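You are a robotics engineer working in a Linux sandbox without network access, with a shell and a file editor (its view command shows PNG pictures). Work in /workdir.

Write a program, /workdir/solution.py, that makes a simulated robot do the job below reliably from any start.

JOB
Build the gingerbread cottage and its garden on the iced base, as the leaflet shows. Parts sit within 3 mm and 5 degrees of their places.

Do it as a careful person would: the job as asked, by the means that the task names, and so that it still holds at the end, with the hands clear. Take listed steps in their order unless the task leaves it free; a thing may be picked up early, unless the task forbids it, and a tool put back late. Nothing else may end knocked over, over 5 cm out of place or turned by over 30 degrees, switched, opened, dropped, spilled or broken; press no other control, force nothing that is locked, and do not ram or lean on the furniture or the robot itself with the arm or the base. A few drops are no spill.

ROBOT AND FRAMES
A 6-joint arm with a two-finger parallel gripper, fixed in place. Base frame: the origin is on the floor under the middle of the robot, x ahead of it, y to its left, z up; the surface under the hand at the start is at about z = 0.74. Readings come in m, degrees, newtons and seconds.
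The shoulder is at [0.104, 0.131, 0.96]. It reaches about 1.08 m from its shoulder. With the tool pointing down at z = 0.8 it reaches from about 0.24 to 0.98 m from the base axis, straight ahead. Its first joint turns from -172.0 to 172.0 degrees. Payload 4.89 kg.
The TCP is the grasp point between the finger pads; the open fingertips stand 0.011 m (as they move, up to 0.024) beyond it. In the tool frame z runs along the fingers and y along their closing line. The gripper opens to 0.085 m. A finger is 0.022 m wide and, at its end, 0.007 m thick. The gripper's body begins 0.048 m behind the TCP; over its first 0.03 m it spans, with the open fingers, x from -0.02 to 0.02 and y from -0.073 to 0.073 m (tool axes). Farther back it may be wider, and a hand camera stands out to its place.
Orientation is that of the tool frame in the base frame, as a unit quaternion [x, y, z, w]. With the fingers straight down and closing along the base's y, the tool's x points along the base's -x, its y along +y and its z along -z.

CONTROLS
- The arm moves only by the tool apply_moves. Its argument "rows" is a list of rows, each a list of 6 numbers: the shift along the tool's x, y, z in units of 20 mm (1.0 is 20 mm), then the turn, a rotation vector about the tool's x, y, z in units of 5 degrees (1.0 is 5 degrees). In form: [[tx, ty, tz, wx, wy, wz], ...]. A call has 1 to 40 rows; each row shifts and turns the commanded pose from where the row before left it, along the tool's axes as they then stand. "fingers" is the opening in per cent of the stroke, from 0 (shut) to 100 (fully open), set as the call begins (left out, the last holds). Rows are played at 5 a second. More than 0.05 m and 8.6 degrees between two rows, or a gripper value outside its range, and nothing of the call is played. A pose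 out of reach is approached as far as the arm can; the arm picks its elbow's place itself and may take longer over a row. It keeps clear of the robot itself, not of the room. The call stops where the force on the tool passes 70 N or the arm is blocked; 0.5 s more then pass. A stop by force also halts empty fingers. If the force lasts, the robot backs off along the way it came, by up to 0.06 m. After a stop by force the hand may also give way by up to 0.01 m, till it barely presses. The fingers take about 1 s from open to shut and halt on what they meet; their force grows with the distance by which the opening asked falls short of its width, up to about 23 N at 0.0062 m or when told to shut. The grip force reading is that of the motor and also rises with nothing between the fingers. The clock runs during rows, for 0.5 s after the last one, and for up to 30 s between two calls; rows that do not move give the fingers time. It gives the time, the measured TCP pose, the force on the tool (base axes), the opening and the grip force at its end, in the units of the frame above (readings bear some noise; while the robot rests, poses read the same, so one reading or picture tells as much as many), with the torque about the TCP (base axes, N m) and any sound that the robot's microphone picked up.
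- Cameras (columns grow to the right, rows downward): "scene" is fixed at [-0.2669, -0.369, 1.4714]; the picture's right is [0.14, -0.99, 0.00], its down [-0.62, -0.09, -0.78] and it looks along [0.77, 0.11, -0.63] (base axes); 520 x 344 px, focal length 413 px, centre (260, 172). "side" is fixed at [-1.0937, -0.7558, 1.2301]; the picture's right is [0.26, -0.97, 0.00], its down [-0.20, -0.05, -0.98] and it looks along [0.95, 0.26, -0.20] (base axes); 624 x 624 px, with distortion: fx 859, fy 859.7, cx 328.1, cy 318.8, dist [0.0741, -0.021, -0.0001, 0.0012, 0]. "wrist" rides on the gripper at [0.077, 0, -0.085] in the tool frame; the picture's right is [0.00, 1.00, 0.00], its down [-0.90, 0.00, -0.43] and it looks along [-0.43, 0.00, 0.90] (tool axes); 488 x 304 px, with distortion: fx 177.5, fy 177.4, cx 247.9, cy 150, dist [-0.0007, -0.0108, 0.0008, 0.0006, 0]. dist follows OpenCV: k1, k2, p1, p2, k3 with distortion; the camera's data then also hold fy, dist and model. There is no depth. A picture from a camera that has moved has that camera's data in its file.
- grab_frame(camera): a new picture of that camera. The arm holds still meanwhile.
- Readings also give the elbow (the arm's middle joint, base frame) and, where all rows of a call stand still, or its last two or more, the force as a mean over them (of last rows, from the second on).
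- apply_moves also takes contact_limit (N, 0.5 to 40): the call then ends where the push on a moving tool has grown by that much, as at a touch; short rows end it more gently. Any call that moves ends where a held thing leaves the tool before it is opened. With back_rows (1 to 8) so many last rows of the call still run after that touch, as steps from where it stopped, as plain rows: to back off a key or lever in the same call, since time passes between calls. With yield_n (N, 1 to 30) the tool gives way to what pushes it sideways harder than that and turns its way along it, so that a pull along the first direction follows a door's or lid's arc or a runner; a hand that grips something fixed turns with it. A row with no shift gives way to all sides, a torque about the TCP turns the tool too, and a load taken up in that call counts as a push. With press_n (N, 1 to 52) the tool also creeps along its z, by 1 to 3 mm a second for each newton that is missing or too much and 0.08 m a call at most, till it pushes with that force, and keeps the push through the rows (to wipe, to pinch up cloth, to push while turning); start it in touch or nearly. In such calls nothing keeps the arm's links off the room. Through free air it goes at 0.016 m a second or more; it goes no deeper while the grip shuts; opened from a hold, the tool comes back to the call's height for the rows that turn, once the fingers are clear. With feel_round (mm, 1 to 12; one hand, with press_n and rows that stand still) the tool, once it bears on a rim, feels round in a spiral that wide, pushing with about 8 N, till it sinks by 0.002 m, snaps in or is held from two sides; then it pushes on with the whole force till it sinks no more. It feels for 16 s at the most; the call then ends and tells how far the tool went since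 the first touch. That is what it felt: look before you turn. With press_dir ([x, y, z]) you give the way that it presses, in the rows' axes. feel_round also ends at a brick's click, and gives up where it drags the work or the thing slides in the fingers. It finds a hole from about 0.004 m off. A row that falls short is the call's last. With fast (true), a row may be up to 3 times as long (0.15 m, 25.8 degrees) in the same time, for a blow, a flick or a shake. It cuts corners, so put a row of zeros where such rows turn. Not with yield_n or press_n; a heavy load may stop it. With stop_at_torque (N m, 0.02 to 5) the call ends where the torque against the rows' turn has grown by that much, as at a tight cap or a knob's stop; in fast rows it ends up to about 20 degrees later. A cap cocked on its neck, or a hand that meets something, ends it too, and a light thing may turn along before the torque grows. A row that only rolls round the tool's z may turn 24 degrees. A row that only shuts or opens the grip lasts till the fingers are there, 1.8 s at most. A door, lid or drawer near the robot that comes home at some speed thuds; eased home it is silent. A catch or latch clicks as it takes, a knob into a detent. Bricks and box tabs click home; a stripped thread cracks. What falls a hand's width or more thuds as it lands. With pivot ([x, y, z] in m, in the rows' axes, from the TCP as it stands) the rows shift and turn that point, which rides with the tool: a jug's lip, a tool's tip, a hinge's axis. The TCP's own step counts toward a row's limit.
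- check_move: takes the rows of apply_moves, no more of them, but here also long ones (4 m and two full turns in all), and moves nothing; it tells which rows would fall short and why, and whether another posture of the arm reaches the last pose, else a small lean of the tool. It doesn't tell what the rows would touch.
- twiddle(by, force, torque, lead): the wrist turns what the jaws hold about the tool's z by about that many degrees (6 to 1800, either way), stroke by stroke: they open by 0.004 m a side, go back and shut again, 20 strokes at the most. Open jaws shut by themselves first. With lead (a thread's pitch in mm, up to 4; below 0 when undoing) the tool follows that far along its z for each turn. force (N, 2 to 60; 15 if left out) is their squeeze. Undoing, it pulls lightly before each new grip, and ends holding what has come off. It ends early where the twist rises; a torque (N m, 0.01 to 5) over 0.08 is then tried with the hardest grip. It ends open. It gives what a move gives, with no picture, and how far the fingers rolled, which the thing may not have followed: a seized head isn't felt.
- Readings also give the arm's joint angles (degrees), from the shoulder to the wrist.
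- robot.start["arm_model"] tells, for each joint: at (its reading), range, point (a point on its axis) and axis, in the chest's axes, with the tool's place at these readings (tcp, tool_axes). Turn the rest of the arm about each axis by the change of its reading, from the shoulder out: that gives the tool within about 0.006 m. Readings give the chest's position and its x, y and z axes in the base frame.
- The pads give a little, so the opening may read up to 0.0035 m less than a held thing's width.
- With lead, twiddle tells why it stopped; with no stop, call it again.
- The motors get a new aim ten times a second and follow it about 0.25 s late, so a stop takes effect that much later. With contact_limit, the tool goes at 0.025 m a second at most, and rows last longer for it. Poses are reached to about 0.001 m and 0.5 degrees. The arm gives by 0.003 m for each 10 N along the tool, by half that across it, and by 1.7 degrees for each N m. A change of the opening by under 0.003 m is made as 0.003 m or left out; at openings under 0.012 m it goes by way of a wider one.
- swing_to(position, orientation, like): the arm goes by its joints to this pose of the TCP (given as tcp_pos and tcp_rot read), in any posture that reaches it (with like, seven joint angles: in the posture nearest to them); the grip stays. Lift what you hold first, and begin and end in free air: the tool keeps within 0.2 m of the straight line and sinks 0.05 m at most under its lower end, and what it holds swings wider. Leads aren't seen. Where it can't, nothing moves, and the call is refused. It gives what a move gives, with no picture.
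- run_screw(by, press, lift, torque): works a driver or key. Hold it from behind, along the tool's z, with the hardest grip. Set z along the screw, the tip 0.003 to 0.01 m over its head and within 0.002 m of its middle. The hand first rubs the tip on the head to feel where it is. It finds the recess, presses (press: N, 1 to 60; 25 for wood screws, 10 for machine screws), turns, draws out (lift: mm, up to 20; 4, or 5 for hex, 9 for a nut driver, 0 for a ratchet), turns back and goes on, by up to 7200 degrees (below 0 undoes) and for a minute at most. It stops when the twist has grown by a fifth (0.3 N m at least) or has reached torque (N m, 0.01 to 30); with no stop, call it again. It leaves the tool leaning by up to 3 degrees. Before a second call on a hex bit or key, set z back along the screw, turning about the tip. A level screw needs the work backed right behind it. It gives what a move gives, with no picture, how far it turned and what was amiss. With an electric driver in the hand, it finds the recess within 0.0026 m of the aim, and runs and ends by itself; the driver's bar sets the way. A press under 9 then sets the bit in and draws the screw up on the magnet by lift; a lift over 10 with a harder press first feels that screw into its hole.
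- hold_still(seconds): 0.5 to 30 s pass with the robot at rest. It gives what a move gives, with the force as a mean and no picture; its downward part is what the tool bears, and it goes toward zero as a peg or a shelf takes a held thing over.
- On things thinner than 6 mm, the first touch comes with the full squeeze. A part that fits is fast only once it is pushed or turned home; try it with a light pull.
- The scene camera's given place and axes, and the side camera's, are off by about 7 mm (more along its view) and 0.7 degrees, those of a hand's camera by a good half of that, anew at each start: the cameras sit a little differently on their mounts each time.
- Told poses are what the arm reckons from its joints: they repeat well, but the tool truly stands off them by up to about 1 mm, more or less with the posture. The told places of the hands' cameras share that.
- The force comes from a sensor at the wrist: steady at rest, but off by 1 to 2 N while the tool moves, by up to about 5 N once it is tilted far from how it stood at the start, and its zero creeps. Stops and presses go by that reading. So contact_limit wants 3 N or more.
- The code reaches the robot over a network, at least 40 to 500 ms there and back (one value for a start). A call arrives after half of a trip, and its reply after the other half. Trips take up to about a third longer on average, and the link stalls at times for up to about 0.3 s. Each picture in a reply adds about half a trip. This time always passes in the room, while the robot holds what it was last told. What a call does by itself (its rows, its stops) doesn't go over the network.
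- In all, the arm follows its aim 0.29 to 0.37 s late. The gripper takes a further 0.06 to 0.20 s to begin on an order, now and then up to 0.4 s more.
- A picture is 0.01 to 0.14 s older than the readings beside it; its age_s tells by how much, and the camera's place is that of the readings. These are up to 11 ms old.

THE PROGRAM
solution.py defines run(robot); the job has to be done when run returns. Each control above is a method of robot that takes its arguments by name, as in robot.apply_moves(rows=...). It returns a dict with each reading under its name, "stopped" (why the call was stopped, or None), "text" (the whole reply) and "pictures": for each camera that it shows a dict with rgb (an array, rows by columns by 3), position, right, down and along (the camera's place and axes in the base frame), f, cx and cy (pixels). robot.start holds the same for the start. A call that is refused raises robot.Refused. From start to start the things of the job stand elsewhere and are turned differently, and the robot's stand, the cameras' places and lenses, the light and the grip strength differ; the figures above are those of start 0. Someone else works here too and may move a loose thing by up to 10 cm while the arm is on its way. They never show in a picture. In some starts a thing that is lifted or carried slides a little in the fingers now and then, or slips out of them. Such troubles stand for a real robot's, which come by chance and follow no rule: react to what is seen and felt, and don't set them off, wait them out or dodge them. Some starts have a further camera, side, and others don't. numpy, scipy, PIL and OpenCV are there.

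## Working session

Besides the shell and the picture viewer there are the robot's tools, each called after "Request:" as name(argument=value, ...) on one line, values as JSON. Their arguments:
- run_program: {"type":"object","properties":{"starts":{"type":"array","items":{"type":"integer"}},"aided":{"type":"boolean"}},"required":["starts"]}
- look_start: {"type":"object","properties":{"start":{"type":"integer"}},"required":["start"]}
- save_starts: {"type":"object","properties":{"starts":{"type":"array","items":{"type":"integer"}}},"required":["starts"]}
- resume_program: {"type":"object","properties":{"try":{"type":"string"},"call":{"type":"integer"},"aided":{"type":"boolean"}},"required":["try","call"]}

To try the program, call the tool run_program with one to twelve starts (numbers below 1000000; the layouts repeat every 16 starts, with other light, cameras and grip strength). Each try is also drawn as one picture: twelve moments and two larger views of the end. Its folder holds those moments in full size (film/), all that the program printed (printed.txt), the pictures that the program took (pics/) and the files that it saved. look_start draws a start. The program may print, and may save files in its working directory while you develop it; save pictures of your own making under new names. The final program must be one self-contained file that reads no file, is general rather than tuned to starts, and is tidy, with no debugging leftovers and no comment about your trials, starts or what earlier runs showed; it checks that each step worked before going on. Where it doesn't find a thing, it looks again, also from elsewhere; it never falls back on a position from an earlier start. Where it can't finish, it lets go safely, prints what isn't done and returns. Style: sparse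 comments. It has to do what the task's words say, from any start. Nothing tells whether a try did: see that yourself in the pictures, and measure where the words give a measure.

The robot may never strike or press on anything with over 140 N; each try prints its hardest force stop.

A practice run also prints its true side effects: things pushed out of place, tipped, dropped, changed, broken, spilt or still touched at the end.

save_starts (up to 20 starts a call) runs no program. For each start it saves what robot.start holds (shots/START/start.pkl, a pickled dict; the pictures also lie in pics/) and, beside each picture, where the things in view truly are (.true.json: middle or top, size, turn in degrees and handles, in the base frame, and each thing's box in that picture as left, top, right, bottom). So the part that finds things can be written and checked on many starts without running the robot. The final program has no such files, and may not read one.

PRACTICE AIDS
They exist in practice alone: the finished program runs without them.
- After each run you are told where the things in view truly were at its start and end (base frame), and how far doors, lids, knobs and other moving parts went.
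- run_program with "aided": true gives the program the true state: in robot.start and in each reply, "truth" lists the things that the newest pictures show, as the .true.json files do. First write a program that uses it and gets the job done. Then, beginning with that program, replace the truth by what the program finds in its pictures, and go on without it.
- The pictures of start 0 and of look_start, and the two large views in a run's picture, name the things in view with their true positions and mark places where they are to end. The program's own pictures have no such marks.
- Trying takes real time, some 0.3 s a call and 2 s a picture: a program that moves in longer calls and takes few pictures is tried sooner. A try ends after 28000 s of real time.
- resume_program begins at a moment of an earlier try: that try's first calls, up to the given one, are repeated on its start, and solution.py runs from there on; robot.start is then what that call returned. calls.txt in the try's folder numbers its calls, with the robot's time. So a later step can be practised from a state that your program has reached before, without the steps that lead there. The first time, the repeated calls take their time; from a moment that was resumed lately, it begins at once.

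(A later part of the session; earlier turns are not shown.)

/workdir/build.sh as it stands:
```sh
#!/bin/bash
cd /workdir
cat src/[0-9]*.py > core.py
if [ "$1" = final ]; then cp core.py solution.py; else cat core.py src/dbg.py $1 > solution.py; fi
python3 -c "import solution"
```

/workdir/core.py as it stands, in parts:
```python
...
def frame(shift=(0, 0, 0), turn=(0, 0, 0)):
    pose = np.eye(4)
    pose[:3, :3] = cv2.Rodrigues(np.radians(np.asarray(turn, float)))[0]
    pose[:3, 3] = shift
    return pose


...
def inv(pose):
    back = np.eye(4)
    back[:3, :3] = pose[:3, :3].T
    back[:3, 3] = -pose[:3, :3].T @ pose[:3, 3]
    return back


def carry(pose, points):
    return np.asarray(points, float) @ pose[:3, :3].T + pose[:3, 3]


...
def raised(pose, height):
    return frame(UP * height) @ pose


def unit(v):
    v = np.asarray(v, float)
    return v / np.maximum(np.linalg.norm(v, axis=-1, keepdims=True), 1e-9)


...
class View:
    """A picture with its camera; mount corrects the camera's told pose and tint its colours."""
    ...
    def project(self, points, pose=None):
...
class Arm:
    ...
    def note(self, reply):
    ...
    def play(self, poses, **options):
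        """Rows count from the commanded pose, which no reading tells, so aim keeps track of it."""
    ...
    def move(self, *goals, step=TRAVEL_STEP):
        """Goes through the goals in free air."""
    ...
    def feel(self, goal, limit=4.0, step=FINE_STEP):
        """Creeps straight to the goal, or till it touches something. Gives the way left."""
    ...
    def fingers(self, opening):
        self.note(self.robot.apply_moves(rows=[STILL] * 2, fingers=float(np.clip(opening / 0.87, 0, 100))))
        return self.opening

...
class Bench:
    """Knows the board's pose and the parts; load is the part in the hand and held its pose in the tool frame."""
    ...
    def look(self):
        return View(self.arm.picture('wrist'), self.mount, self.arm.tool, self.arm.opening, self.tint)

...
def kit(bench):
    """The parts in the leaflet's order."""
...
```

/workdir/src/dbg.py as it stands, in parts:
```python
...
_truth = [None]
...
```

```bash
cd /workdir && grep -v "BASE_TOP" runs/020_start7/printed.txt | cut -c1-150 | head -215
```

```text
  mount [1.2, 0.4, -2.0] [0.1, -0.0, 0.3] board [492.5, -279.3, 749.4] [-0.0, -0.0, -134.9] tint [1.02 1.   1.  ]
== confirm right wall t=26 cpu 5 call 14
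  fit#7 WALL v[10] 0.78 by [-0.4, 0.4, -0.3] [-0.0, -0.1, -0.3] at [-300.4, -29.6, -0.3] [-0.0, -0.1, -0.3]
== fetch right wall t=29 cpu 5 call 16
  fit#8 WALL v[10, 11] 0.81 by [0.1, -0.4, -0.0] [-0.3, -0.1, -0.1] at [-300.3, -30.0, -0.3] [-0.3, -0.1, -0.4]
  feel left 0.00 [-0.1 -0.1 -0.2]  [-0.3  0.3 -0.2] w 23.1 g 0.1
  grasped w 6.9 g 19.2 held [0.2, -0.0, 66.1] [-180.0, 0.2, 0.2]
== put right wall t=41 cpu 5 call 23
  feel left 0.00 [ 0.9 -0.2 -1. ]  [-0.9  0.3  2.8] w 6.9 g 19.7
  touch-down: hung lower by -0.5
  T v12 true-est [-0.3 -0.8  0.5] tilt 0
  fit#9 WALL v[12] 0.68 by [0.0, -0.3, 0.0] [0.3, 0.0, -0.0] at [11.5, 4.3, 32.1] [0.2, -0.5, -90.2]
  feel left 0.00 [0.3 0.3 0.2]  [-0.4  0.1 -0.6] w 6.9 g 19.6
  feel left 2.56 [ 0.1  0.4 -2.5] stop [-0.7 -0.2  1.4] w 6.9 g 19.7
== confirm right wall t=66 cpu 5 call 35
  fit#11 WALL v[13] 0.66 by [-1.5, -0.8, -1.3] [-0.3, 0.8, -0.9] at [11.0, 5.6, 6.9] [0.6, 0.8, -91.1]
== confirm left wall t=68 cpu 5 call 37
  fit#12 WALL v[14] 0.75 by [-0.6, 0.1, -0.1] [-0.1, -0.0, 0.2] at [-300.6, -99.9, -0.1] [-0.1, -0.0, 0.2]
== fetch left wall t=72 cpu 6 call 39
  fit#13 WALL v[14, 15] 0.78 by [0.0, 0.2, -0.1] [0.2, -0.0, -0.1] at [-300.5, -99.7, -0.1] [0.1, -0.1, 0.2]
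  feel left 0.00 [ 0.1 -0.6  0.3]  [-0.6  0.  -0.1] w 21.9 g 0.0
  grasped w 6.9 g 19.7 held [0.0, 0.2, 65.6] [-179.8, -0.2, 0.2]
== put left wall t=82 cpu 6 call 46
  feel left 1.28 [ 0.5  1.  -1.3] stop [-0.4 -0.1  1.4] w 6.9 g 19.7
  touch-down: hung lower by -0.2
  T v16 true-est [ 0.2 -0.7  0.4] tilt 0
  fit#14 WALL v[16] 0.61 by [-0.0, -0.2, 0.0] [0.3, -0.0, -0.1] at [-72.5, 4.5, 32.2] [0.3, -0.1, -90.2]
  feel left 0.00 [0.2 0.2 0.4]  [-0.2  0.1  0.2] w 6.9 g 19.0
  feel left 2.43 [ 0.1  0.2 -2.4] stop [-0.1 -0.4  0.8] w 6.9 g 19.4
== confirm left wall t=106 cpu 6 call 57
  fit#16 WALL v[17] 0.73 by [-1.5, -1.1, -1.4] [-0.8, 0.6, -1.0] at [-72.9, 5.6, 6.6] [0.6, 0.5, -90.8]
== confirm window gable t=108 cpu 6 call 59
  fit#17 GABLE v[18] 0.76 by [-0.0, 0.1, -0.1] [-0.2, -0.0, 0.2] at [-300.0, 110.1, -0.1] [-0.2, -0.0, 0.2]
== fetch window gable t=112 cpu 6 call 61
  fit#18 GABLE v[18, 19] 0.77 by [0.0, 0.3, -0.2] [0.1, -0.0, -0.2] at [-300.0, 110.4, -0.3] [-0.1, -0.1, 0.0]
  feel left 0.00 [-0.1  0.2  0.1]  [ 0.   0.  -0.2] w 21.9 g 0.0
  grasped w 6.3 g 19.1 held [0.1, -0.6, 101.8] [-179.8, -0.3, -0.1]
== put window gable t=122 cpu 6 call 68
  feel left 0.00 [-0.2 -0.2 -0.8]  [ 0.1 -0.1  1.7] w 6.3 g 19.7
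  touch-down: hung lower by -0.7
  T v20 true-est [ 0.8  0.2 -0. ] tilt 0
  fit#19 GABLE v[20] 0.79 by [0.0, 0.2, 0.0] [-0.2, -0.0, 0.2] at [-30.3, 44.6, 88.6] [-0.3, 0.0, 0.0]
  feel left 2.97 [-0.5 -0.4 -3. ] stop [0.  0.  0.9] w 6.3 g 19.1
== confirm window gable t=145 cpu 7 call 76
  fit#21 GABLE v[21] 0.77 by [-0.1, 0.7, -0.8] [0.5, 0.0, 0.1] at [-30.8, 46.0, 17.5] [0.7, 0.3, -0.0]
== confirm door gable t=147 cpu 7 call 78
  fit#22 GABLE v[22] 0.73 by [-0.1, 0.2, -0.1] [0.0, -0.0, 0.2] at [-300.1, 40.2, -0.1] [0.0, -0.0, 0.2]
== fetch door gable t=150 cpu 7 call 80
  fit#23 GABLE v[22, 23] 0.72 by [-0.2, 0.4, -0.3] [0.0, 0.0, -0.1] at [-300.2, 40.6, -0.4] [0.1, 0.0, 0.1]
  feel left 0.00 [-0.  -0.2  0.3]  [-0.1 -0.3  0.5] w 24.0 g 0.1
  grasped w 6.3 g 19.9 held [0.0, 0.3, 101.6] [180.0, 0.3, 0.1]
== put door gable t=162 cpu 7 call 87
  feel left 0.00 [-0.3  0.6 -0.9]  [-1.3 -0.1  3.5] w 6.3 g 19.3
  touch-down: hung lower by -0.6
  T v24 true-est [ 0.7  0.3 -0.2] tilt 0
  fit#24 GABLE v[24] 0.55 by [0.0, 0.1, 0.0] [-0.2, -0.0, 0.2] at [-30.2, -34.6, 87.8] [-0.1, -0.0, 0.1]
  feel left 2.55 [-0.3 -0.3 -2.6] stop [-0.5  0.1  1.3] w 6.3 g 19.6
== confirm door gable t=185 cpu 7 call 95
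  fit#26 GABLE v[25] 0.78 by [-0.4, 0.5, -1.3] [-0.1, -0.0, -0.2] at [-30.5, -33.9, 16.9] [-0.1, -0.1, -0.1]
== hunt left roof t=187 cpu 8 call 97
  fit#27 ROOF v[27, 28] 0.95 by [0.2, 0.8, -0.1] [0.1, 1.7, -0.9] at [239.8, -91.1, 1.2] [1.4, 1.3, -90.0]
== fetch left roof t=198 cpu 10 call 104
  fit#28 ROOF v[29] 0.99 by [-0.7, 0.0, -0.5] [0.0, -1.6, 0.0] at [239.8, -90.3, 0.7] [0.2, 0.0, -90.0]
  feel left 0.00 [-0.   0.2  0.2]  [-0.7 -0.1  0.1] w 39.3 g 0.1
  grasped w 18.3 g 10.6 held [0.0, -0.4, 31.7] [-180.0, -0.2, 0.0]
== put left roof t=212 cpu 10 call 111
  T v30 true-est [-7.9 -0.4  9.5] tilt 45
  fit#29 ROOF v[30] 0.68 by [-0.6, 0.0, 0.2] [0.1, -0.8, -0.1] at [-74.5, 5.0, 128.9] [0.0, -42.7, 0.1]
  feel left 1.36 [-0.1  0.4 -1.4] stop [0.1 2.3 2.1] w 18.3 g 11.1
== confirm left roof t=230 cpu 11 call 118
  fit#31 ROOF v[31] 0.85 by [-0.1, -0.5, 0.9] [0.4, 2.4, -0.1] at [-56.9, 4.9, 106.7] [0.5, -42.7, 0.3]
== hunt right roof t=237 cpu 11 call 120
  fit#32 ROOF v[33, 34] 0.98 by [0.4, 0.3, 0.8] [0.0, 2.0, 0.6] at [240.1, 9.2, 0.9] [1.6, 1.5, -89.9]
== fetch right roof t=248 cpu 14 call 127
  fit#33 ROOF v[35] 0.70 by [0.5, -0.1, 0.3] [0.0, 0.1, -0.1] at [240.0, 8.7, 1.1] [1.7, 1.6, -90.0]
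  feel left 0.00 [-0.1 -0.  -0.4]  [-0.8  0.4  0.5] w 39.6 g 0.1
  grasped w 18.3 g 9.7 held [-0.0, 0.0, 32.3] [179.9, -0.2, 0.2]
== put right roof t=262 cpu 14 call 134
  T v36 true-est [ 9.  -0.3  8.9] tilt 47
  fit#34 ROOF v[36] 0.50 by [0.8, -0.1, -0.4] [-0.2, -0.4, 0.0] at [12.2, 4.7, 128.1] [65.1, -0.2, 167.7]
  feel left 1.89 [ 1.2 -0.3 -1.8] stop [-0.9 -0.6 -1.3] w 18.3 g 10.3
== confirm right roof t=273 cpu 14 call 140
  fit#36 ROOF v[37] 0.75 by [0.2, 0.0, 0.5] [-1.4, 1.7, -0.2] at [-3.2, 5.8, 106.8] [65.8, -2.3, 166.9]
== confirm candy stick t=280 cpu 15 call 142
  fit#37 STICK v[38] 0.87 by [0.4, -0.4, -0.1] [0.1, 0.0, -0.1] at [355.4, -40.4, 19.9] [0.1, 0.0, -0.1]
== fetch candy stick t=284 cpu 15 call 144
  fit#38 STICK v[38, 39] 0.80 by [-0.4, -0.1, 0.7] [-0.2, -0.0, -0.2] at [355.0, -40.5, 20.6] [-0.1, 0.0, -0.3]
  feel left 0.00 [ 0.5  0.6 -0.1]  [-0.3  0.3  0.4] w 32.4 g 0.0
  grasped w 11.7 g 9.2 held [-0.5, -0.5, 20.6] [-127.4, 127.1, 0.2]
== put candy stick t=293 cpu 15 call 151
  landed off 1.89 mm 0.27 deg
  T v40 true-est [-0.1 -1.8  1.7] tilt 12
  fit#39 STICK v[40] 0.77 by [-0.8, -0.2, 0.2] [0.5, -0.0, -0.1] at [-31.6, 5.4, 163.1] [0.4, -0.0, -0.3]
  feel left 1.98 [-0.8  0.4 -2. ] stop [-0.5 -0.2  0.6] w 11.7 g 9.4
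== confirm candy stick t=306 cpu 15 call 157
  fit#41 STICK v[41] 0.84 by [0.3, 0.2, -0.2] [0.1, -0.0, -0.0] at [-29.8, 6.0, 142.5] [0.1, -0.2, 0.0]
== confirm notched tree t=309 cpu 15 call 159
  fit#42 NOTCHED_TREE v[42] 0.51 by [0.8, -0.1, -0.1] [-0.2, 0.0, -0.1] at [225.8, 104.9, -0.1] [0.5, 0.0, -0.1]
== fetch notched tree t=314 cpu 15 call 161
  fit#43 NOTCHED_TREE v[42, 43] 0.60 by [-0.1, -0.0, -0.1] [-0.1, -0.0, -0.0] at [225.7, 104.9, -0.2] [0.4, -0.0, -0.1]
  feel left 0.00 [-0.2  0.1  0.2]  [-0.5  0.2  0.5] w 22.8 g 0.2
  grasped w 6.9 g 2.1 held [0.2, -0.1, 71.8] [180.0, 0.0, 0.0]
== put notched tree t=326 cpu 15 call 169
  feel left 0.95 [ 0.8 -0.2 -0.9] stop [-0.4  0.   0.7] w 6.9 g 2.8
  touch-down: hung lower by -0.6
  T v44 true-est [ 0.1 -0.5  0.8] tilt 1
  fit#44 NOTCHED_TREE v[44] 0.55 by [0.0, 0.1, 0.0] [-0.2, -0.0, 0.0] at [78.4, -34.8, 31.8] [-0.2, 0.1, -0.0]
  feel left 0.00 [ 0.1 -0.1  0.6]  [-0.5 -0.2  0. ] w 6.9 g 2.0
  feel left 1.12 [ 0.5  0.  -1.1] stop [-0.4  0.1 -0.3] w 6.9 g 1.7
== confirm notched tree t=353 cpu 16 call 182
  fit#46 NOTCHED_TREE v[45] 0.65 by [-0.5, 1.3, -2.3] [0.4, -0.9, -1.1] at [76.0, -33.8, 4.4] [-0.3, -1.1, -1.4]
  fit#47 NOTCHED_TREE v[45, 46] 0.62 by [0.3, -0.3, 0.1] [0.1, -0.2, -0.6] at [77.8, -35.3, 6.8] [-0.6, -0.4, -0.9]
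== confirm pointed tree t=359 cpu 16 call 186
  fit#48 POINTED_TREE v[47] 0.64 by [1.1, -0.3, -0.1] [0.4, 0.1, -0.1] at [325.1, 104.7, -0.1] [0.4, 0.1, -0.1]
== fetch pointed tree t=364 cpu 16 call 188
  fit#49 POINTED_TREE v[47, 48] 0.65 by [-0.0, -0.1, -0.1] [-0.1, -0.0, -0.1] at [325.1, 104.6, -0.2] [0.3, 0.0, -0.1]
  feel left 0.00 [ 0.4  0.5 -0.6]  [-0.1  0.4  0.3] w 21.9 g 0.1
  grasped w 6.9 g 3.0 held [-0.6, -0.5, 108.1] [-179.9, 0.0, -0.2]
== put pointed tree t=375 cpu 16 call 196
  feel left 1.20 [-0.1  0.1 -1.2] stop [-0.3 -0.3  1. ] w 6.9 g 2.5
  touch-down: hung lower by -0.3
  T v49 true-est [ 0.3 -1.   0.9] tilt 0
  fit#50 POINTED_TREE v[49] 0.69 by [0.0, -0.3, -0.0] [0.3, -0.0, -0.1] at [77.4, -35.2, 103.7] [0.1, -0.5, -90.0]
  feel left 1.36 [-0.1  0.4 -1.4] stop [-0.4  0.   0.6] w 6.9 g 2.1
== confirm pointed tree t=404 cpu 16 call 206
  fit#52 POINTED_TREE v[50] 0.69 by [-0.5, 0.0, -0.1] [-0.2, -0.0, -0.6] at [76.8, -34.1, 6.7] [0.2, -0.2, -90.5]
== hunt lollipop t=406 cpu 17 call 208
  fit#53 BALL v[52, 53] 0.67 by [0.4, -0.1, -0.8] [0.0, 0.0, 0.0] at [-180.2, 135.3, 13.6] [0.0, 0.0, 134.9]
  fit#54 LOLLIPOP v[52, 53] 0.61 by [0.1, 0.0, -0.2] [-0.3, 0.6, 0.0] at [-180.2, 135.4, 13.5] [36.8, 68.1, -48.4]
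== fetch lollipop t=418 cpu 17 call 215
  fit#55 LOLLIPOP v[54] 0.78 by [0.1, 0.2, 0.6] [0.2, 0.4, -0.0] at [-179.7, 135.0, 13.5] [37.1, 68.3, -48.4]
  feel left 0.00 [-0.1  0.3 -0.4]  [-1.2 -0.2 -0.3] w 42.9 g 0.0
  grasped w 28.5 g 7.7 held [-1.8, -0.4, 16.2] [-7.0, -128.7, 2.8]
== put lollipop t=434 cpu 17 call 222
  T v55 true-est [ -0.8   0.2 -23.9] tilt 5
  fit#56 LOLLIPOP v[55] 0.47 by [0.1, -0.1, 0.4] [-0.0, -0.3, -0.0] at [79.5, 53.1, 105.9] [-0.4, 0.2, -179.9]
  feel left 8.22 [-6.5 -0.  -5.1] stop [-1. -1. -1.] w 28.5 g 8.5
== confirm lollipop t=462 cpu 18 call 232
  fit#58 LOLLIPOP v[56, 57] 0.81 by [-0.6, 0.4, 0.0] [-0.2, -0.5, 0.0] at [91.0, 52.6, 73.5] [11.4, 1.4, 179.6]
== fetch lollipop t=468 cpu 18 call 236
  fit#59 LOLLIPOP v[58] 0.88 by [-0.4, -0.5, -0.2] [0.2, 0.1, 0.0] at [91.4, 53.0, 73.3] [11.3, 1.8, 179.6]
  feel left 0.00 [-1.1  0.1 -0.1]  [-0.9 -1.3 -1.3] w 42.3 g 0.1
  grasped w 27.9 g 8.2 held [-0.8, -0.1, 16.0] [17.6, -138.3, -8.0]
== put lollipop t=479 cpu 18 call 243
  T v59 true-est [ -0.2  -0.8 -24.9] tilt 2
  fit#60 LOLLIPOP v[59] 0.58 by [0.1, 0.1, 0.4] [0.3, -0.1, -0.0] at [80.9, 51.6, 105.5] [0.1, 0.6, 165.1]
  feel left 8.34 [-5.2 -0.4 -6.5] stop [-0.5 -1.1  0.1] w 27.9 g 9.5
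== confirm lollipop t=494 cpu 19 call 252
  fit#62 LOLLIPOP v[60, 61] 0.76 by [-0.5, -0.3, -0.2] [0.8, -0.5, 0.0] at [92.8, 58.1, 72.9] [12.2, 10.1, 164.4]
== fetch lollipop t=499 cpu 19 call 256
  fit#63 LOLLIPOP v[62] 0.78 by [0.2, -0.1, 0.5] [0.1, -0.4, -0.0] at [92.8, 58.3, 73.4] [12.8, 10.2, 164.3]
  feel left 0.00 [ 0.5 -0.3 -0.4]  [-0.6  1.1  0.5] w 42.0 g 0.0
  grasped w 27.9 g 8.5 held [-2.4, 0.3, 16.3] [-84.7, -116.8, 32.2]
== put lollipop t=514 cpu 19 call 263
  T v63 true-est [  0.8  -0.4 -25.4] tilt 1
  fit#64 LOLLIPOP v[63] 0.43 by [-0.1, 0.1, -0.1] [0.5, 0.0, -0.0] at [85.6, 52.4, 97.8] [14.2, -10.2, -104.5]
  feel left 9.32 [-7.8 -0.4 -5. ] stop [-1.1 -1.2 -1. ] w 27.9 g 8.1
== confirm lollipop t=526 cpu 20 call 269
  fit#66 LOLLIPOP v[64, 65] 0.23 by [-0.2, 0.4, 0.2] [-0.1, 0.1, -0.0] at [81.9, 47.4, 71.3] [3.0, 4.1, -105.1]
== hunt lollipop t=532 cpu 20 call 273
  fit#67 BALL v[67, 68] 0.78 by [0.4, -0.1, -0.3] [0.0, 0.0, 0.0] at [124.0, 14.3, 32.8] [0.0, 0.0, 134.9]
  fit#68 LOLLIPOP v[67, 68] 0.77 by [0.1, 0.1, 0.1] [-0.2, -2.2, -0.0] at [124.1, 14.4, 32.7] [-12.2, 81.1, 14.1]
== fetch lollipop t=546 cpu 20 call 280
  fit#69 LOLLIPOP v[69] 0.71 by [0.5, -0.4, 0.2] [0.2, -0.5, -0.0] at [124.4, 14.1, 32.3] [-12.0, 80.6, 14.0]
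  feel left 0.00 [ 0.   0.2 -0.7]  [-0.7 -0.9 -1.2] w 42.9 g 0.0
  grasped w 27.9 g 8.4 held [-2.0, -0.2, 16.4] [-1.3, -134.1, -2.5]
== put lollipop t=560 cpu 20 call 287
  T v70 true-est [ -0.7   0.1 -25. ] tilt 2
  fit#70 LOLLIPOP v[70] 0.48 by [-0.1, -0.3, -0.0] [0.2, 0.4, -0.0] at [95.8, 52.4, 102.7] [22.0, -0.4, -178.4]
  feel left 11.87 [-10.4   0.   -5.7] stop [-0.3 -0.4 -1.6] w 27.9 g 8.8
== confirm lollipop t=578 cpu 21 call 294
  fit#72 LOLLIPOP v[71, 72] 0.32 by [-0.0, -0.5, 0.5] [-0.3, 0.3, 0.0] at [69.4, 48.1, 76.6] [-18.2, -6.6, 178.9]
== hunt lollipop t=585 cpu 21 call 298
  fit#73 BALL v[74, 75] 0.64 by [-0.3, 0.2, -0.9] [0.0, 0.0, 0.0] at [101.3, 51.1, 32.4] [0.0, 0.0, 134.9]
  fit#74 LOLLIPOP v[74, 75] 0.73 by [0.1, 0.1, -0.0] [-0.2, -0.0, -0.0] at [101.3, 51.2, 32.3] [3.1, 73.9, -4.2]
== fetch lollipop t=598 cpu 22 call 305
  fit#75 LOLLIPOP v[76] 0.68 by [0.3, -0.4, 0.4] [-0.8, -0.1, 0.0] at [101.7, 50.8, 32.1] [2.3, 73.8, -3.7]
  feel left 0.00 [-0.2 -0.1 -0.4]  [-1.2 -1.2 -0.3] w 42.9 g 0.0
  grasped w 28.5 g 8.1 held [-1.8, 0.2, 16.4] [11.1, -140.6, -4.7]
== put lollipop t=614 cpu 22 call 312
  T v77 true-est [  3.3   0.9 -24.8] tilt 6
  fit#76 LOLLIPOP v[77] 0.45 by [0.1, -0.6, 0.0] [-0.3, 0.2, 0.0] at [92.9, 51.6, 106.0] [-21.9, -1.0, 163.7]
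  feel left 15.99 [-13.4   0.1  -8.8] stop [-1.  -0.6 -1.4] w 28.5 g 8.2
  T v78 true-est [-14.7   1.3 -23.5] tilt 10
  fit#78 LOLLIPOP v[78] 0.52 by [-0.3, -0.2, 0.1] [-0.9, 0.5, -0.0] at [71.9, 52.9, 83.8] [-22.9, -1.5, 163.9]
  feel left 10.77 [-10.1   0.3  -3.9] stop [ 0.1 -0.2 -2. ] w 28.5 g 8.0
== confirm lollipop t=639 cpu 23 call 324
  fit#79 LOLLIPOP v[79, 80] 0.22 by [-0.8, -0.0, 0.2] [-0.5, -0.7, -0.0] at [84.3, 47.5, 72.8] [3.1, -5.4, 164.8]
== hunt lollipop t=645 cpu 23 call 328
  fit#80 BALL v[82, 83] 0.54 by [-0.1, 0.2, 0.0] [0.0, 0.0, 0.0] at [92.3, 17.7, 32.5] [0.0, 0.0, 134.9]
  fit#81 LOLLIPOP v[82, 83] 0.68 by [-0.1, -0.0, 0.0] [0.1, -0.9, 0.0] at [92.4, 17.6, 32.6] [19.3, 79.5, -22.5]
== fetch lollipop t=661 cpu 23 call 335
  fit#82 LOLLIPOP v[84] 0.82 by [-0.2, -0.5, 0.4] [0.3, -0.0, -0.0] at [92.4, 17.0, 32.8] [19.5, 79.4, -22.7]
  feel left 0.00 [ 0.  -0.  -0.1]  [-0.6  0.1  0.7] w 43.2 g 0.2
  grasped w 28.5 g 9.2 held [-2.0, -0.0, 16.0] [-28.2, -95.9, -24.3]
== put lollipop t=678 cpu 24 call 342
== lay_aside lollipop t=678 cpu 24 call 342
  feel left 1.42 [ 0.3 -0.5 -1.4] stop [-0.2  0.5  1.2] w 28.5 g 8.4
== hunt lollipop t=698 cpu 24 call 347
  fit#83 BALL v[86, 87] 0.75 by [0.1, 0.1, -0.5] [0.0, 0.0, 0.0] at [238.3, -58.4, 13.4] [0.0, 0.0, 134.9]
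  fit#84 LOLLIPOP v[86, 87] 0.68 by [0.1, -0.0, -0.1] [-0.4, -1.8, 0.0] at [238.3, -58.4, 13.3] [73.7, 58.9, -81.7]
== fetch lollipop t=711 cpu 25 call 354
  fit#85 LOLLIPOP v[88] 0.67 by [-0.0, 0.2, 0.6] [-0.1, 0.3, -0.0] at [238.4, -58.9, 13.3] [73.8, 59.2, -81.4]
  feel left 0.00 [-0.2  0.2 -0.1]  [-0.9  1.7  1.3] w 43.2 g 0.0
  grasped w 27.9 g 7.3 held [-1.8, -0.2, 15.9] [-1.5, -131.9, -2.7]
== put lollipop t=728 cpu 25 call 361
  T v89 true-est [ -1.   -1.  -24.8] tilt 5
  fit#86 LOLLIPOP v[89] 0.58 by [-0.1, -0.2, -0.1] [1.0, 0.2, -0.0] at [96.8, 52.0, 103.5] [23.4, -2.1, -178.0]
  feel left 9.24 [-8.1 -0.1 -4.5] stop [-0.5 -0.6 -2.1] w 27.9 g 7.5
== confirm lollipop t=750 cpu 26 call 369
  fit#88 LOLLIPOP v[90, 91] 0.26 by [0.6, 0.5, -0.3] [0.2, -0.3, 0.0] at [70.8, 45.0, 79.4] [15.1, 8.9, -179.1]
== hunt lollipop t=757 cpu 26 call 373
  fit#89 BALL v[93, 94] 0.65 by [-0.3, 0.2, -0.8] [0.0, 0.0, 0.0] at [93.6, 52.9, 32.4] [0.0, 0.0, 134.9]
  fit#90 LOLLIPOP v[93, 94] 0.72 by [-0.1, -0.2, 0.1] [-0.1, -0.7, 0.0] at [93.6, 52.7, 32.5] [1.8, 71.3, -2.6]
== fetch lollipop t=771 cpu 27 call 380
```

View /workdir/runs/020_start7/film.png

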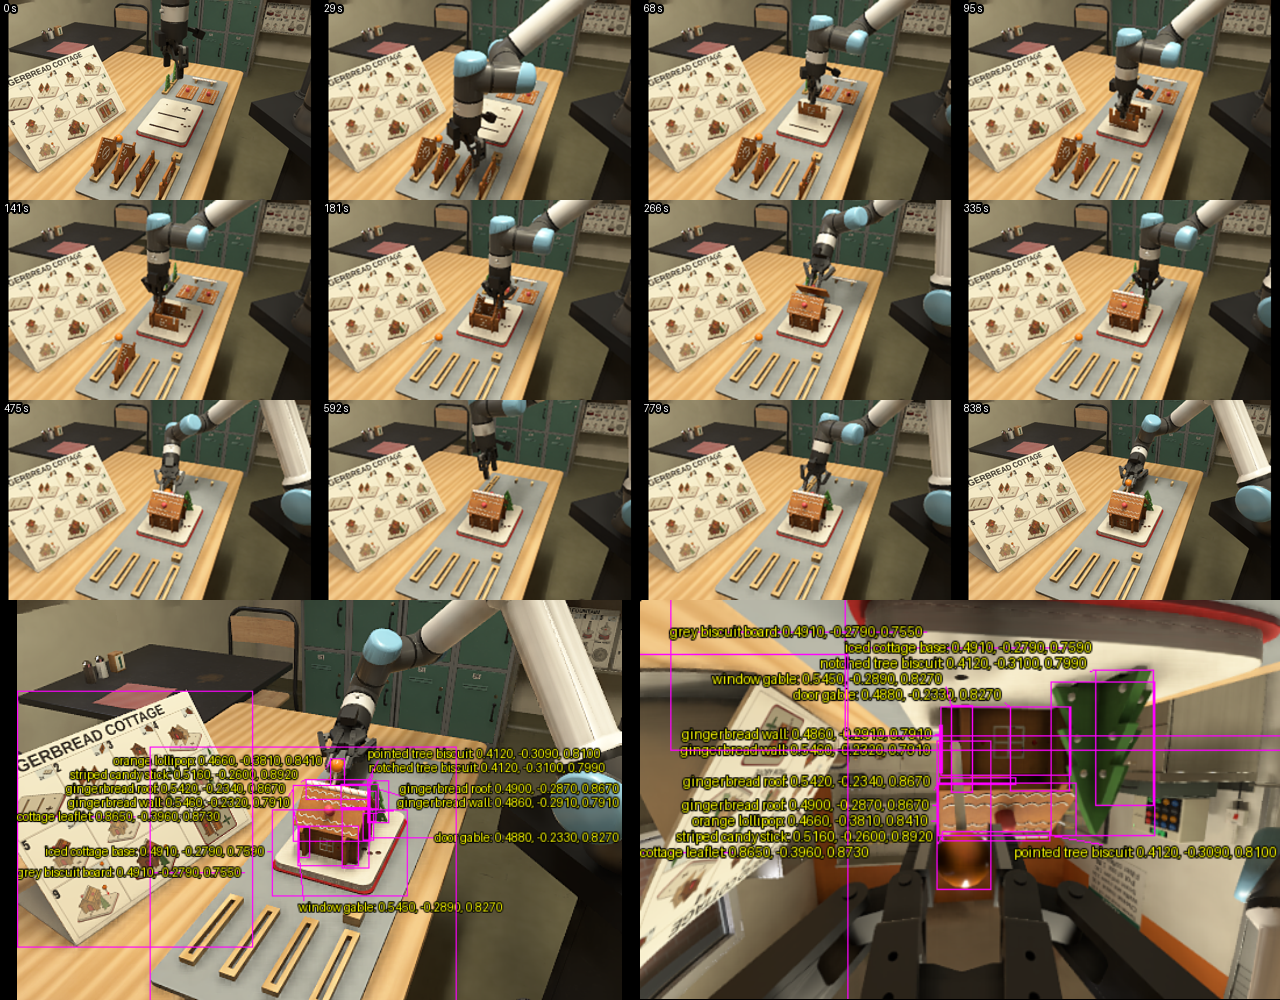

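```bash
cd /workdir && python3 - <<'E'
import sys; sys.path.insert(0,'/workdir')
from core import *
import pickle
L=pickle.load(open('runs/020_start7/log.pkl','rb'))
b=L['fits'][-1][6]
for k in (55,56,57,58,59,60,61,62,63,64):
    t=[t for t in L['truth'][k] if 'lolli' in t['name']]
    if t: t=t[0]; print(k,np.round(carry(inv(b),np.array(t['centre'])*1000),1),t['tilt'],t['yaw'],t['foot_top_z'],{k:v for k,v in t.items() if k not in('name','centre','tilt','yaw','foot_top_z','box')})
ims=[]
for k,p in ((55,(82,52,50)),(56,(82,52,45)),(57,(82,52,45)),(58,(82,52,45)),(97,(82,52,45)),(99,(82,52,45))):
    v=View(*L['views'][k]); c=v.project(carry(b,np.array(p)[None]))[0]
    im=cv2.getRectSubPix(L['views'][k][0]['rgb'],(100,140),tuple(c))[:,:,::-1]
    ims.append(cv2.resize(im,None,fx=5,fy=5,interpolation=cv2.INTER_CUBIC))
cv2.imwrite('tmp/a.png',np.vstack([np.hstack(ims[:3]),np.hstack(ims[3:])]))
E
```

```text
55 [80.8 53.  80.6] 5 103.0 [0.788, 0.871] {'size': [0.03, 0.03, 0.081]}
56 [87.9 51.6 48.6] 9 104.0 [0.755, 0.841] {'size': [0.03, 0.03, 0.081]}
57 [87.9 51.6 48.6] 9 104.0 [0.755, 0.841] {'size': [0.03, 0.03, 0.081]}
58 [87.9 51.6 48.6] 9 104.0 [0.755, 0.841] {'size': [0.03, 0.03, 0.081]}
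59 [81.6 50.9 79.6] 2 89.0 [0.788, 0.87] {'size': [0.03, 0.03, 0.081]}
60 [90.  55.1 48.6] 13 90.0 [0.754, 0.841] {'size': [0.03, 0.03, 0.081]}
61 [90.  55.1 48.6] 13 90.0 [0.754, 0.841] {'size': [0.03, 0.03, 0.081]}
62 [90.  55.1 48.6] 13 90.0 [0.754, 0.841] {'size': [0.03, 0.03, 0.081]}
63 [82.3 51.6 78.6] 1 180.0 [0.787, 0.869] {'size': [0.03, 0.03, 0.081]}
64 [101.3   5.6  28.6] 79 -25.0 [0.752, 0.804] {'size': [0.03, 0.03, 0.081]}
```

View /workdir/tmp/a.png

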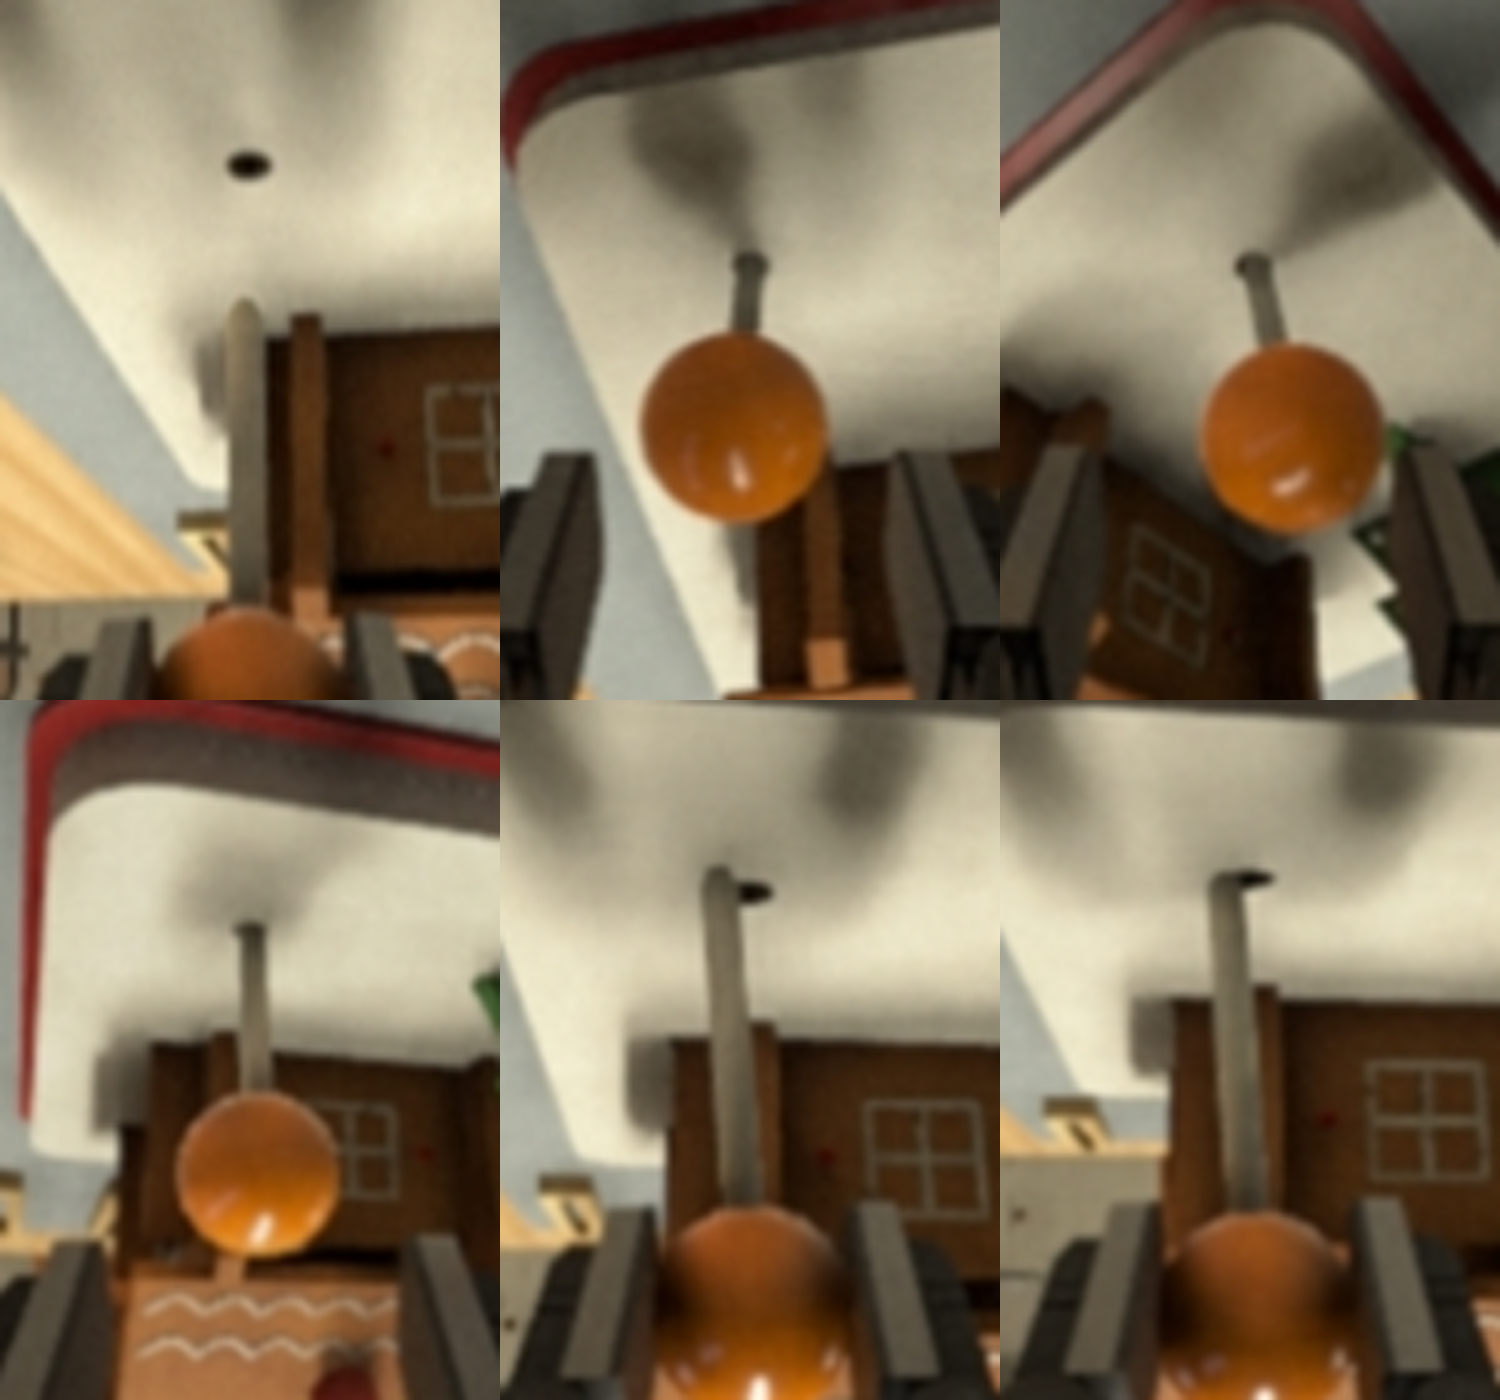

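```bash
cd /workdir && sed -n '1,3p;218,236p' runs/020_start7/calls.txt | cut -c1-200; cat >> src/dbg.py <<'E'


def _restore(robot, run, done):
    L = pickle.load(open('/workdir/runs/%s/log.pkl' % run, 'rb'))
    bench = Bench(robot)
    bench.mount, bench.board, bench.tint = L['views'][-1][1], L['fits'][-1][6], L['views'][-1][4]
    bench.parts = kit(bench)
    for part in bench.parts[:done]:
        part.pose, part.done = bench.board @ part.place, True
    return bench, L
def _true(bench, key):
    r = bench.arm.robot.grab_frame(camera='scene')
    ts = [t for t in r['truth'] + bench.arm.robot.grab_frame(camera='wrist')['truth'] if key in t['name']]
    t = ts[0]
    print('  TRUE', key, np.round(carry(inv(bench.board), np.array(t['centre']) * 1000), 1), 'tilt', t['tilt'], 'yaw', t['yaw'])
    return t
E
cat > tmp/exp6.py <<'E'

def _run(robot):
    bench, L = _restore(robot, '020_start7', 9); arm = bench.arm
    lolly = bench.parts[-1]
    print(arm.reply['clock'], arm.opening)
    _true(bench, 'lolli')
    start = arm.aim
    for depth in (1, 2, 3, 4, 6, 8):
        arm.play([raised(start, -depth)] * 3)
        print(depth, np.round(carry(inv(bench.board), arm.tool[:3, 3]), 1), arm.force, arm.squeeze, arm.reply.get('sound'))
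    arm.fingers(0)
    for depth in (8, 10, 12, 14):
        arm.play([raised(start, -depth)] * 3)
        print(depth, np.round(carry(inv(bench.board), arm.tool[:3, 3]), 1), arm.force, arm.squeeze, arm.reply.get('sound'))
    _true(bench, 'lolli')
    top = arm.tool
    for up in (0, 1, 2, 3, 4):
        arm.play([raised(top, up)] * 3)
        print('up', up, np.round(carry(inv(bench.board), arm.tool[:3, 3]), 1), arm.force, arm.squeeze)
    _true(bench, 'lolli')
    arm.feel(raised(top, -3), 3)
    arm.fingers(45)
    _true(bench, 'lolli')
E
./build.sh tmp/exp6.py
```

```text
1 4.3 s apply_moves
2 4.3 s grab_frame
3 7.4 s apply_moves
218 427.0 s grab_frame
219 428.2 s apply_moves
220 430.0 s apply_moves
221 432.2 s apply_moves
222 434.4 s apply_moves
223 443.5 s apply_moves
224 449.1 s apply_moves
225 449.1 s grab_frame
226 451.0 s apply_moves
227 452.8 s apply_moves
228 454.5 s apply_moves
229 456.3 s apply_moves
230 458.3 s apply_moves
231 459.7 s apply_moves
232 461.7 s apply_moves
233 464.3 s apply_moves
234 464.3 s grab_frame
235 467.5 s apply_moves
236 467.6 s grab_frame
```

Request:
resume_program(try="020_start7", call=230, aided=true)

```text
start 7: the program ran to its end; ended at 484 s after 26 calls; force stops 0; side effects: none; picture: runs/021_start7/film.png
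truly, at the start (base frame, m): gingerbread wall middle [0.633, 0.003, 0.783], turned -135.0 degrees; gingerbread wall middle [0.682, -0.046, 0.783], turned -135.0 degrees; door gable middle [0.732, -0.096, 0.809], turned -135.0 degrees; window gable middle [0.781, -0.145, 0.809], turned -135.0 degrees; gingerbread roof middle [0.258, -0.385, 0.763], turned -45.0 degrees; gingerbread roof middle [0.329, -0.456, 0.763], turned -45.0 degrees; striped candy stick middle [0.212, -0.502, 0.77], turned -135.0 degrees; notched tree biscuit middle [0.406, -0.513, 0.791], turned -135.0 degrees; pointed tree biscuit middle [0.336, -0.583, 0.802], turned -135.0 degrees; orange lollipop middle [0.739, -0.249, 0.756], turned -112.0 degrees; iced cottage base middle [0.491, -0.279, 0.759], turned -135.0 degrees; grey biscuit board middle [0.491, -0.279, 0.755], turned -135.0 degrees; cottage leaflet middle [0.865, -0.396, 0.873], turned -147.0 degrees
truly, at the end (base frame, m): gingerbread wall middle [0.546, -0.232, 0.791], turned 135.0 degrees; gingerbread wall middle [0.487, -0.292, 0.791], turned 135.0 degrees; door gable middle [0.489, -0.234, 0.827], turned -135.0 degrees; window gable middle [0.545, -0.29, 0.827], turned -135.0 degrees; gingerbread roof middle [0.543, -0.235, 0.867], turned 45.0 degrees; gingerbread roof middle [0.491, -0.289, 0.867], turned -135.0 degrees; striped candy stick middle [0.517, -0.262, 0.892], turned -135.0 degrees; notched tree biscuit middle [0.412, -0.31, 0.799], turned -135.0 degrees; pointed tree biscuit middle [0.412, -0.309, 0.81], turned 135.0 degrees; orange lollipop middle [0.467, -0.379, 0.798], turned 107.0 degrees; iced cottage base middle [0.491, -0.279, 0.759], turned -135.0 degrees; grey biscuit board middle [0.491, -0.279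, 0.755], turned -135.0 degrees; cottage leaflet middle [0.865, -0.396, 0.873], turned -147.0 degrees
458.3 28.5
  TRUE lolli [84.4 50.9 49.6] tilt 3 yaw 104.0
1 [98.2 49.3 81.3] [-0.52 -0.78  0.81] 8.7 None
2 [98.5 49.3 81.3] [-0.6  -0.58  2.79] 7.9 None
3 [98.6 49.2 81.2] [-0.82 -0.92  5.69] 8.3 None
4 [99.2 50.  80.9] [-0.74 -1.21  7.26] 8.3 None
6 [99.  50.2 78.6] [-1.1  -1.27  7.53] 8.5 None
8 [98.5 49.9 77.1] [-0.78 -1.27  7.2 ] 7.9 None
8 [98.4 49.7 77.1] [-1.13 -1.32  8.69] 20.4 None
10 [98.6 49.8 76.9] [-1.37 -0.96 14.02] 20.6 None
12 [99.8 50.2 75.6] [-1.02 -1.82 17.55] 20.4 None
14 [99.4 50.5 74.5] [-1.23 -1.95 17.17] 20.3 None
  TRUE lolli [85.8 50.9 48.6] tilt 5 yaw 107.0
up 0 [99.4 49.8 75.1] [-0.85 -1.02 -0.44] 19.9
up 1 [99.  50.7 76.1] [-0.82 -0.79 -1.11] 19.9
up 2 [99.  50.7 77.2] [-0.69 -0.79 -1.26] 19.5
up 3 [99.1 50.9 78.2] [-0.48 -0.71 -1.52] 19.8
up 4 [99.2 50.7 79.1] [-0.69 -0.52 -1.57] 20.0
  TRUE lolli [85.1 51.6 53.6] tilt 4 yaw 107.0
  feel left 3.10 [-2.8 -0.3 -1.5] stop [-0.8 -0.8 -0.1] w 27.6 g 19.5
  TRUE lolli [88.6 52.3 48.6] tilt 9 yaw 107.0































END t=484 cpu 1 views 0 not done: ['lollipop']
```

```bash
cd /workdir && cat > tmp/exp7.py <<'E'

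def _run(robot):
    bench, L = _restore(robot, '020_start7', 9); arm = bench.arm
    b = bench.board
    def show():
        v = bench.look()
        t = [t for t in _truth[0] if 'lolli' in t['name']][0]
        print('  TRUE', np.round(carry(inv(b), np.array(t['centre']) * 1000), 1), 'tilt', t['tilt'], 'yaw', t['yaw'], 'tool', np.round(carry(inv(b), arm.tool[:3, 3]), 1), arm.force, 'w', arm.opening)
        return t
    t = show()
    for k in range(7):
        for _ in range(5):
            if t['tilt'] == 0: break
            lean = np.radians(t['tilt'])
            c = np.array(t['centre']) * 1000
            off = (c - carry(b, (82.5, 51.3, 49)))[:2]
            shift = -unit(off) * min(60 * lean, 1.5 * np.linalg.norm(off) + 0.3)
            arm.play([frame((*shift, 0)) @ arm.aim] * 3)
            t = show()
        arm.feel(raised(arm.aim, -2), 3)
        t = show()
        print('release')
        arm.fingers(32)
        arm.note(robot.hold_still(seconds=2))
        t = show()
        if t['tilt'] < 3:
            arm.fingers(44); arm.move(arm.aim @ frame((0, 0, -45)), step=8); arm.note(robot.hold_still(seconds=20)); show()
            return
        arm.fingers(25)
        t = show()
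E
./build.sh tmp/exp7.py
```

```text
(no output)
```

Request:
resume_program(try="020_start7", call=230, aided=true)

```text
start 7: the program ran to its end; ended at 500 s after 23 calls; force stops 0; side effects: none; picture: runs/022_start7/film.png
truly, at the start (base frame, m): gingerbread wall middle [0.633, 0.003, 0.783], turned -135.0 degrees; gingerbread wall middle [0.682, -0.046, 0.783], turned -135.0 degrees; door gable middle [0.732, -0.096, 0.809], turned -135.0 degrees; window gable middle [0.781, -0.145, 0.809], turned -135.0 degrees; gingerbread roof middle [0.258, -0.385, 0.763], turned -45.0 degrees; gingerbread roof middle [0.329, -0.456, 0.763], turned -45.0 degrees; striped candy stick middle [0.212, -0.502, 0.77], turned -135.0 degrees; notched tree biscuit middle [0.406, -0.513, 0.791], turned -135.0 degrees; pointed tree biscuit middle [0.336, -0.583, 0.802], turned -135.0 degrees; orange lollipop middle [0.739, -0.249, 0.756], turned -112.0 degrees; iced cottage base middle [0.491, -0.279, 0.759], turned -135.0 degrees; grey biscuit board middle [0.491, -0.279, 0.755], turned -135.0 degrees; cottage leaflet middle [0.865, -0.396, 0.873], turned -147.0 degrees
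truly, at the end (base frame, m): gingerbread wall middle [0.546, -0.232, 0.791], turned 135.0 degrees; gingerbread wall middle [0.487, -0.292, 0.791], turned 135.0 degrees; door gable middle [0.489, -0.234, 0.827], turned -135.0 degrees; window gable middle [0.545, -0.29, 0.827], turned -135.0 degrees; gingerbread roof middle [0.543, -0.235, 0.867], turned 45.0 degrees; gingerbread roof middle [0.491, -0.289, 0.867], turned -135.0 degrees; striped candy stick middle [0.517, -0.262, 0.892], turned -135.0 degrees; notched tree biscuit middle [0.412, -0.31, 0.799], turned -135.0 degrees; pointed tree biscuit middle [0.412, -0.309, 0.81], turned 135.0 degrees; orange lollipop middle [0.471, -0.374, 0.798], turned 105.0 degrees; iced cottage base middle [0.491, -0.279, 0.759], turned -135.0 degrees; grey biscuit board middle [0.491, -0.279, 0.755], turned -135.0 degrees; cottage leaflet middle [0.865, -0.396, 0.873], turned -147.0 degrees
  TRUE [84.4 50.9 49.6] tilt 3 yaw 104.0 tool [98.2 49.2 81.5] [-1. -1. -1.] w 28.5
  TRUE [83.  50.9 49.6] tilt 0 yaw 104.0 tool [94.6 49.4 81.7] [-0.69 -1.72 -1.  ] w 28.5
  feel left 1.80 [-1.7  0.4 -0.8] stop [ 0.1 -1.  -0.3] w 28.5 g 8.2
  TRUE [83.  50.9 48.6] tilt 0 yaw 104.0 tool [94.6 49.5 81.3] [ 0.1 -1.  -0.3] w 28.5
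release
  TRUE [88.6 50.9 48.6] tilt 9 yaw 104.0 tool [94.6 49.5 81.3] [-0.41 -0.68 -0.74] w 31.2
  TRUE [87.9 50.2 48.6] tilt 9 yaw 105.0 tool [94.7 49.5 81.5] [-0.43 -0.71 -0.55] w 27.900000000000002
  TRUE [83.7 51.6 48.6] tilt 2 yaw 105.0 tool [86.8 51.2 82.3] [-1.48 -0.87  0.39] w 27.900000000000002
  TRUE [82.3 51.6 48.6] tilt 0 yaw 105.0 tool [84.9 51.2 82. ] [-1.16 -1.04  2.11] w 27.900000000000002
  feel left 2.80 [-2.2  0.1 -1.7] stop [-0.3 -1.  -0.2] w 27.9 g 9.6
  TRUE [82.3 51.6 48.6] tilt 0 yaw 105.0 tool [84.6 51.1 82.1] [-0.3 -1.  -0.2] w 27.900000000000002
release
  TRUE [82.3 51.6 48.6] tilt 0 yaw 105.0 tool [84.6 51.1 82.1] [-0.77 -1.01 -1.22] w 30.900000000000002
  TRUE [82.3 51.6 48.6] tilt 0 yaw 105.0 tool [119.7  47.3 109.9] [-0.17 -0.71 -1.19] w 42.9































END t=500 cpu 1 views 10 not done: ['lollipop']
```

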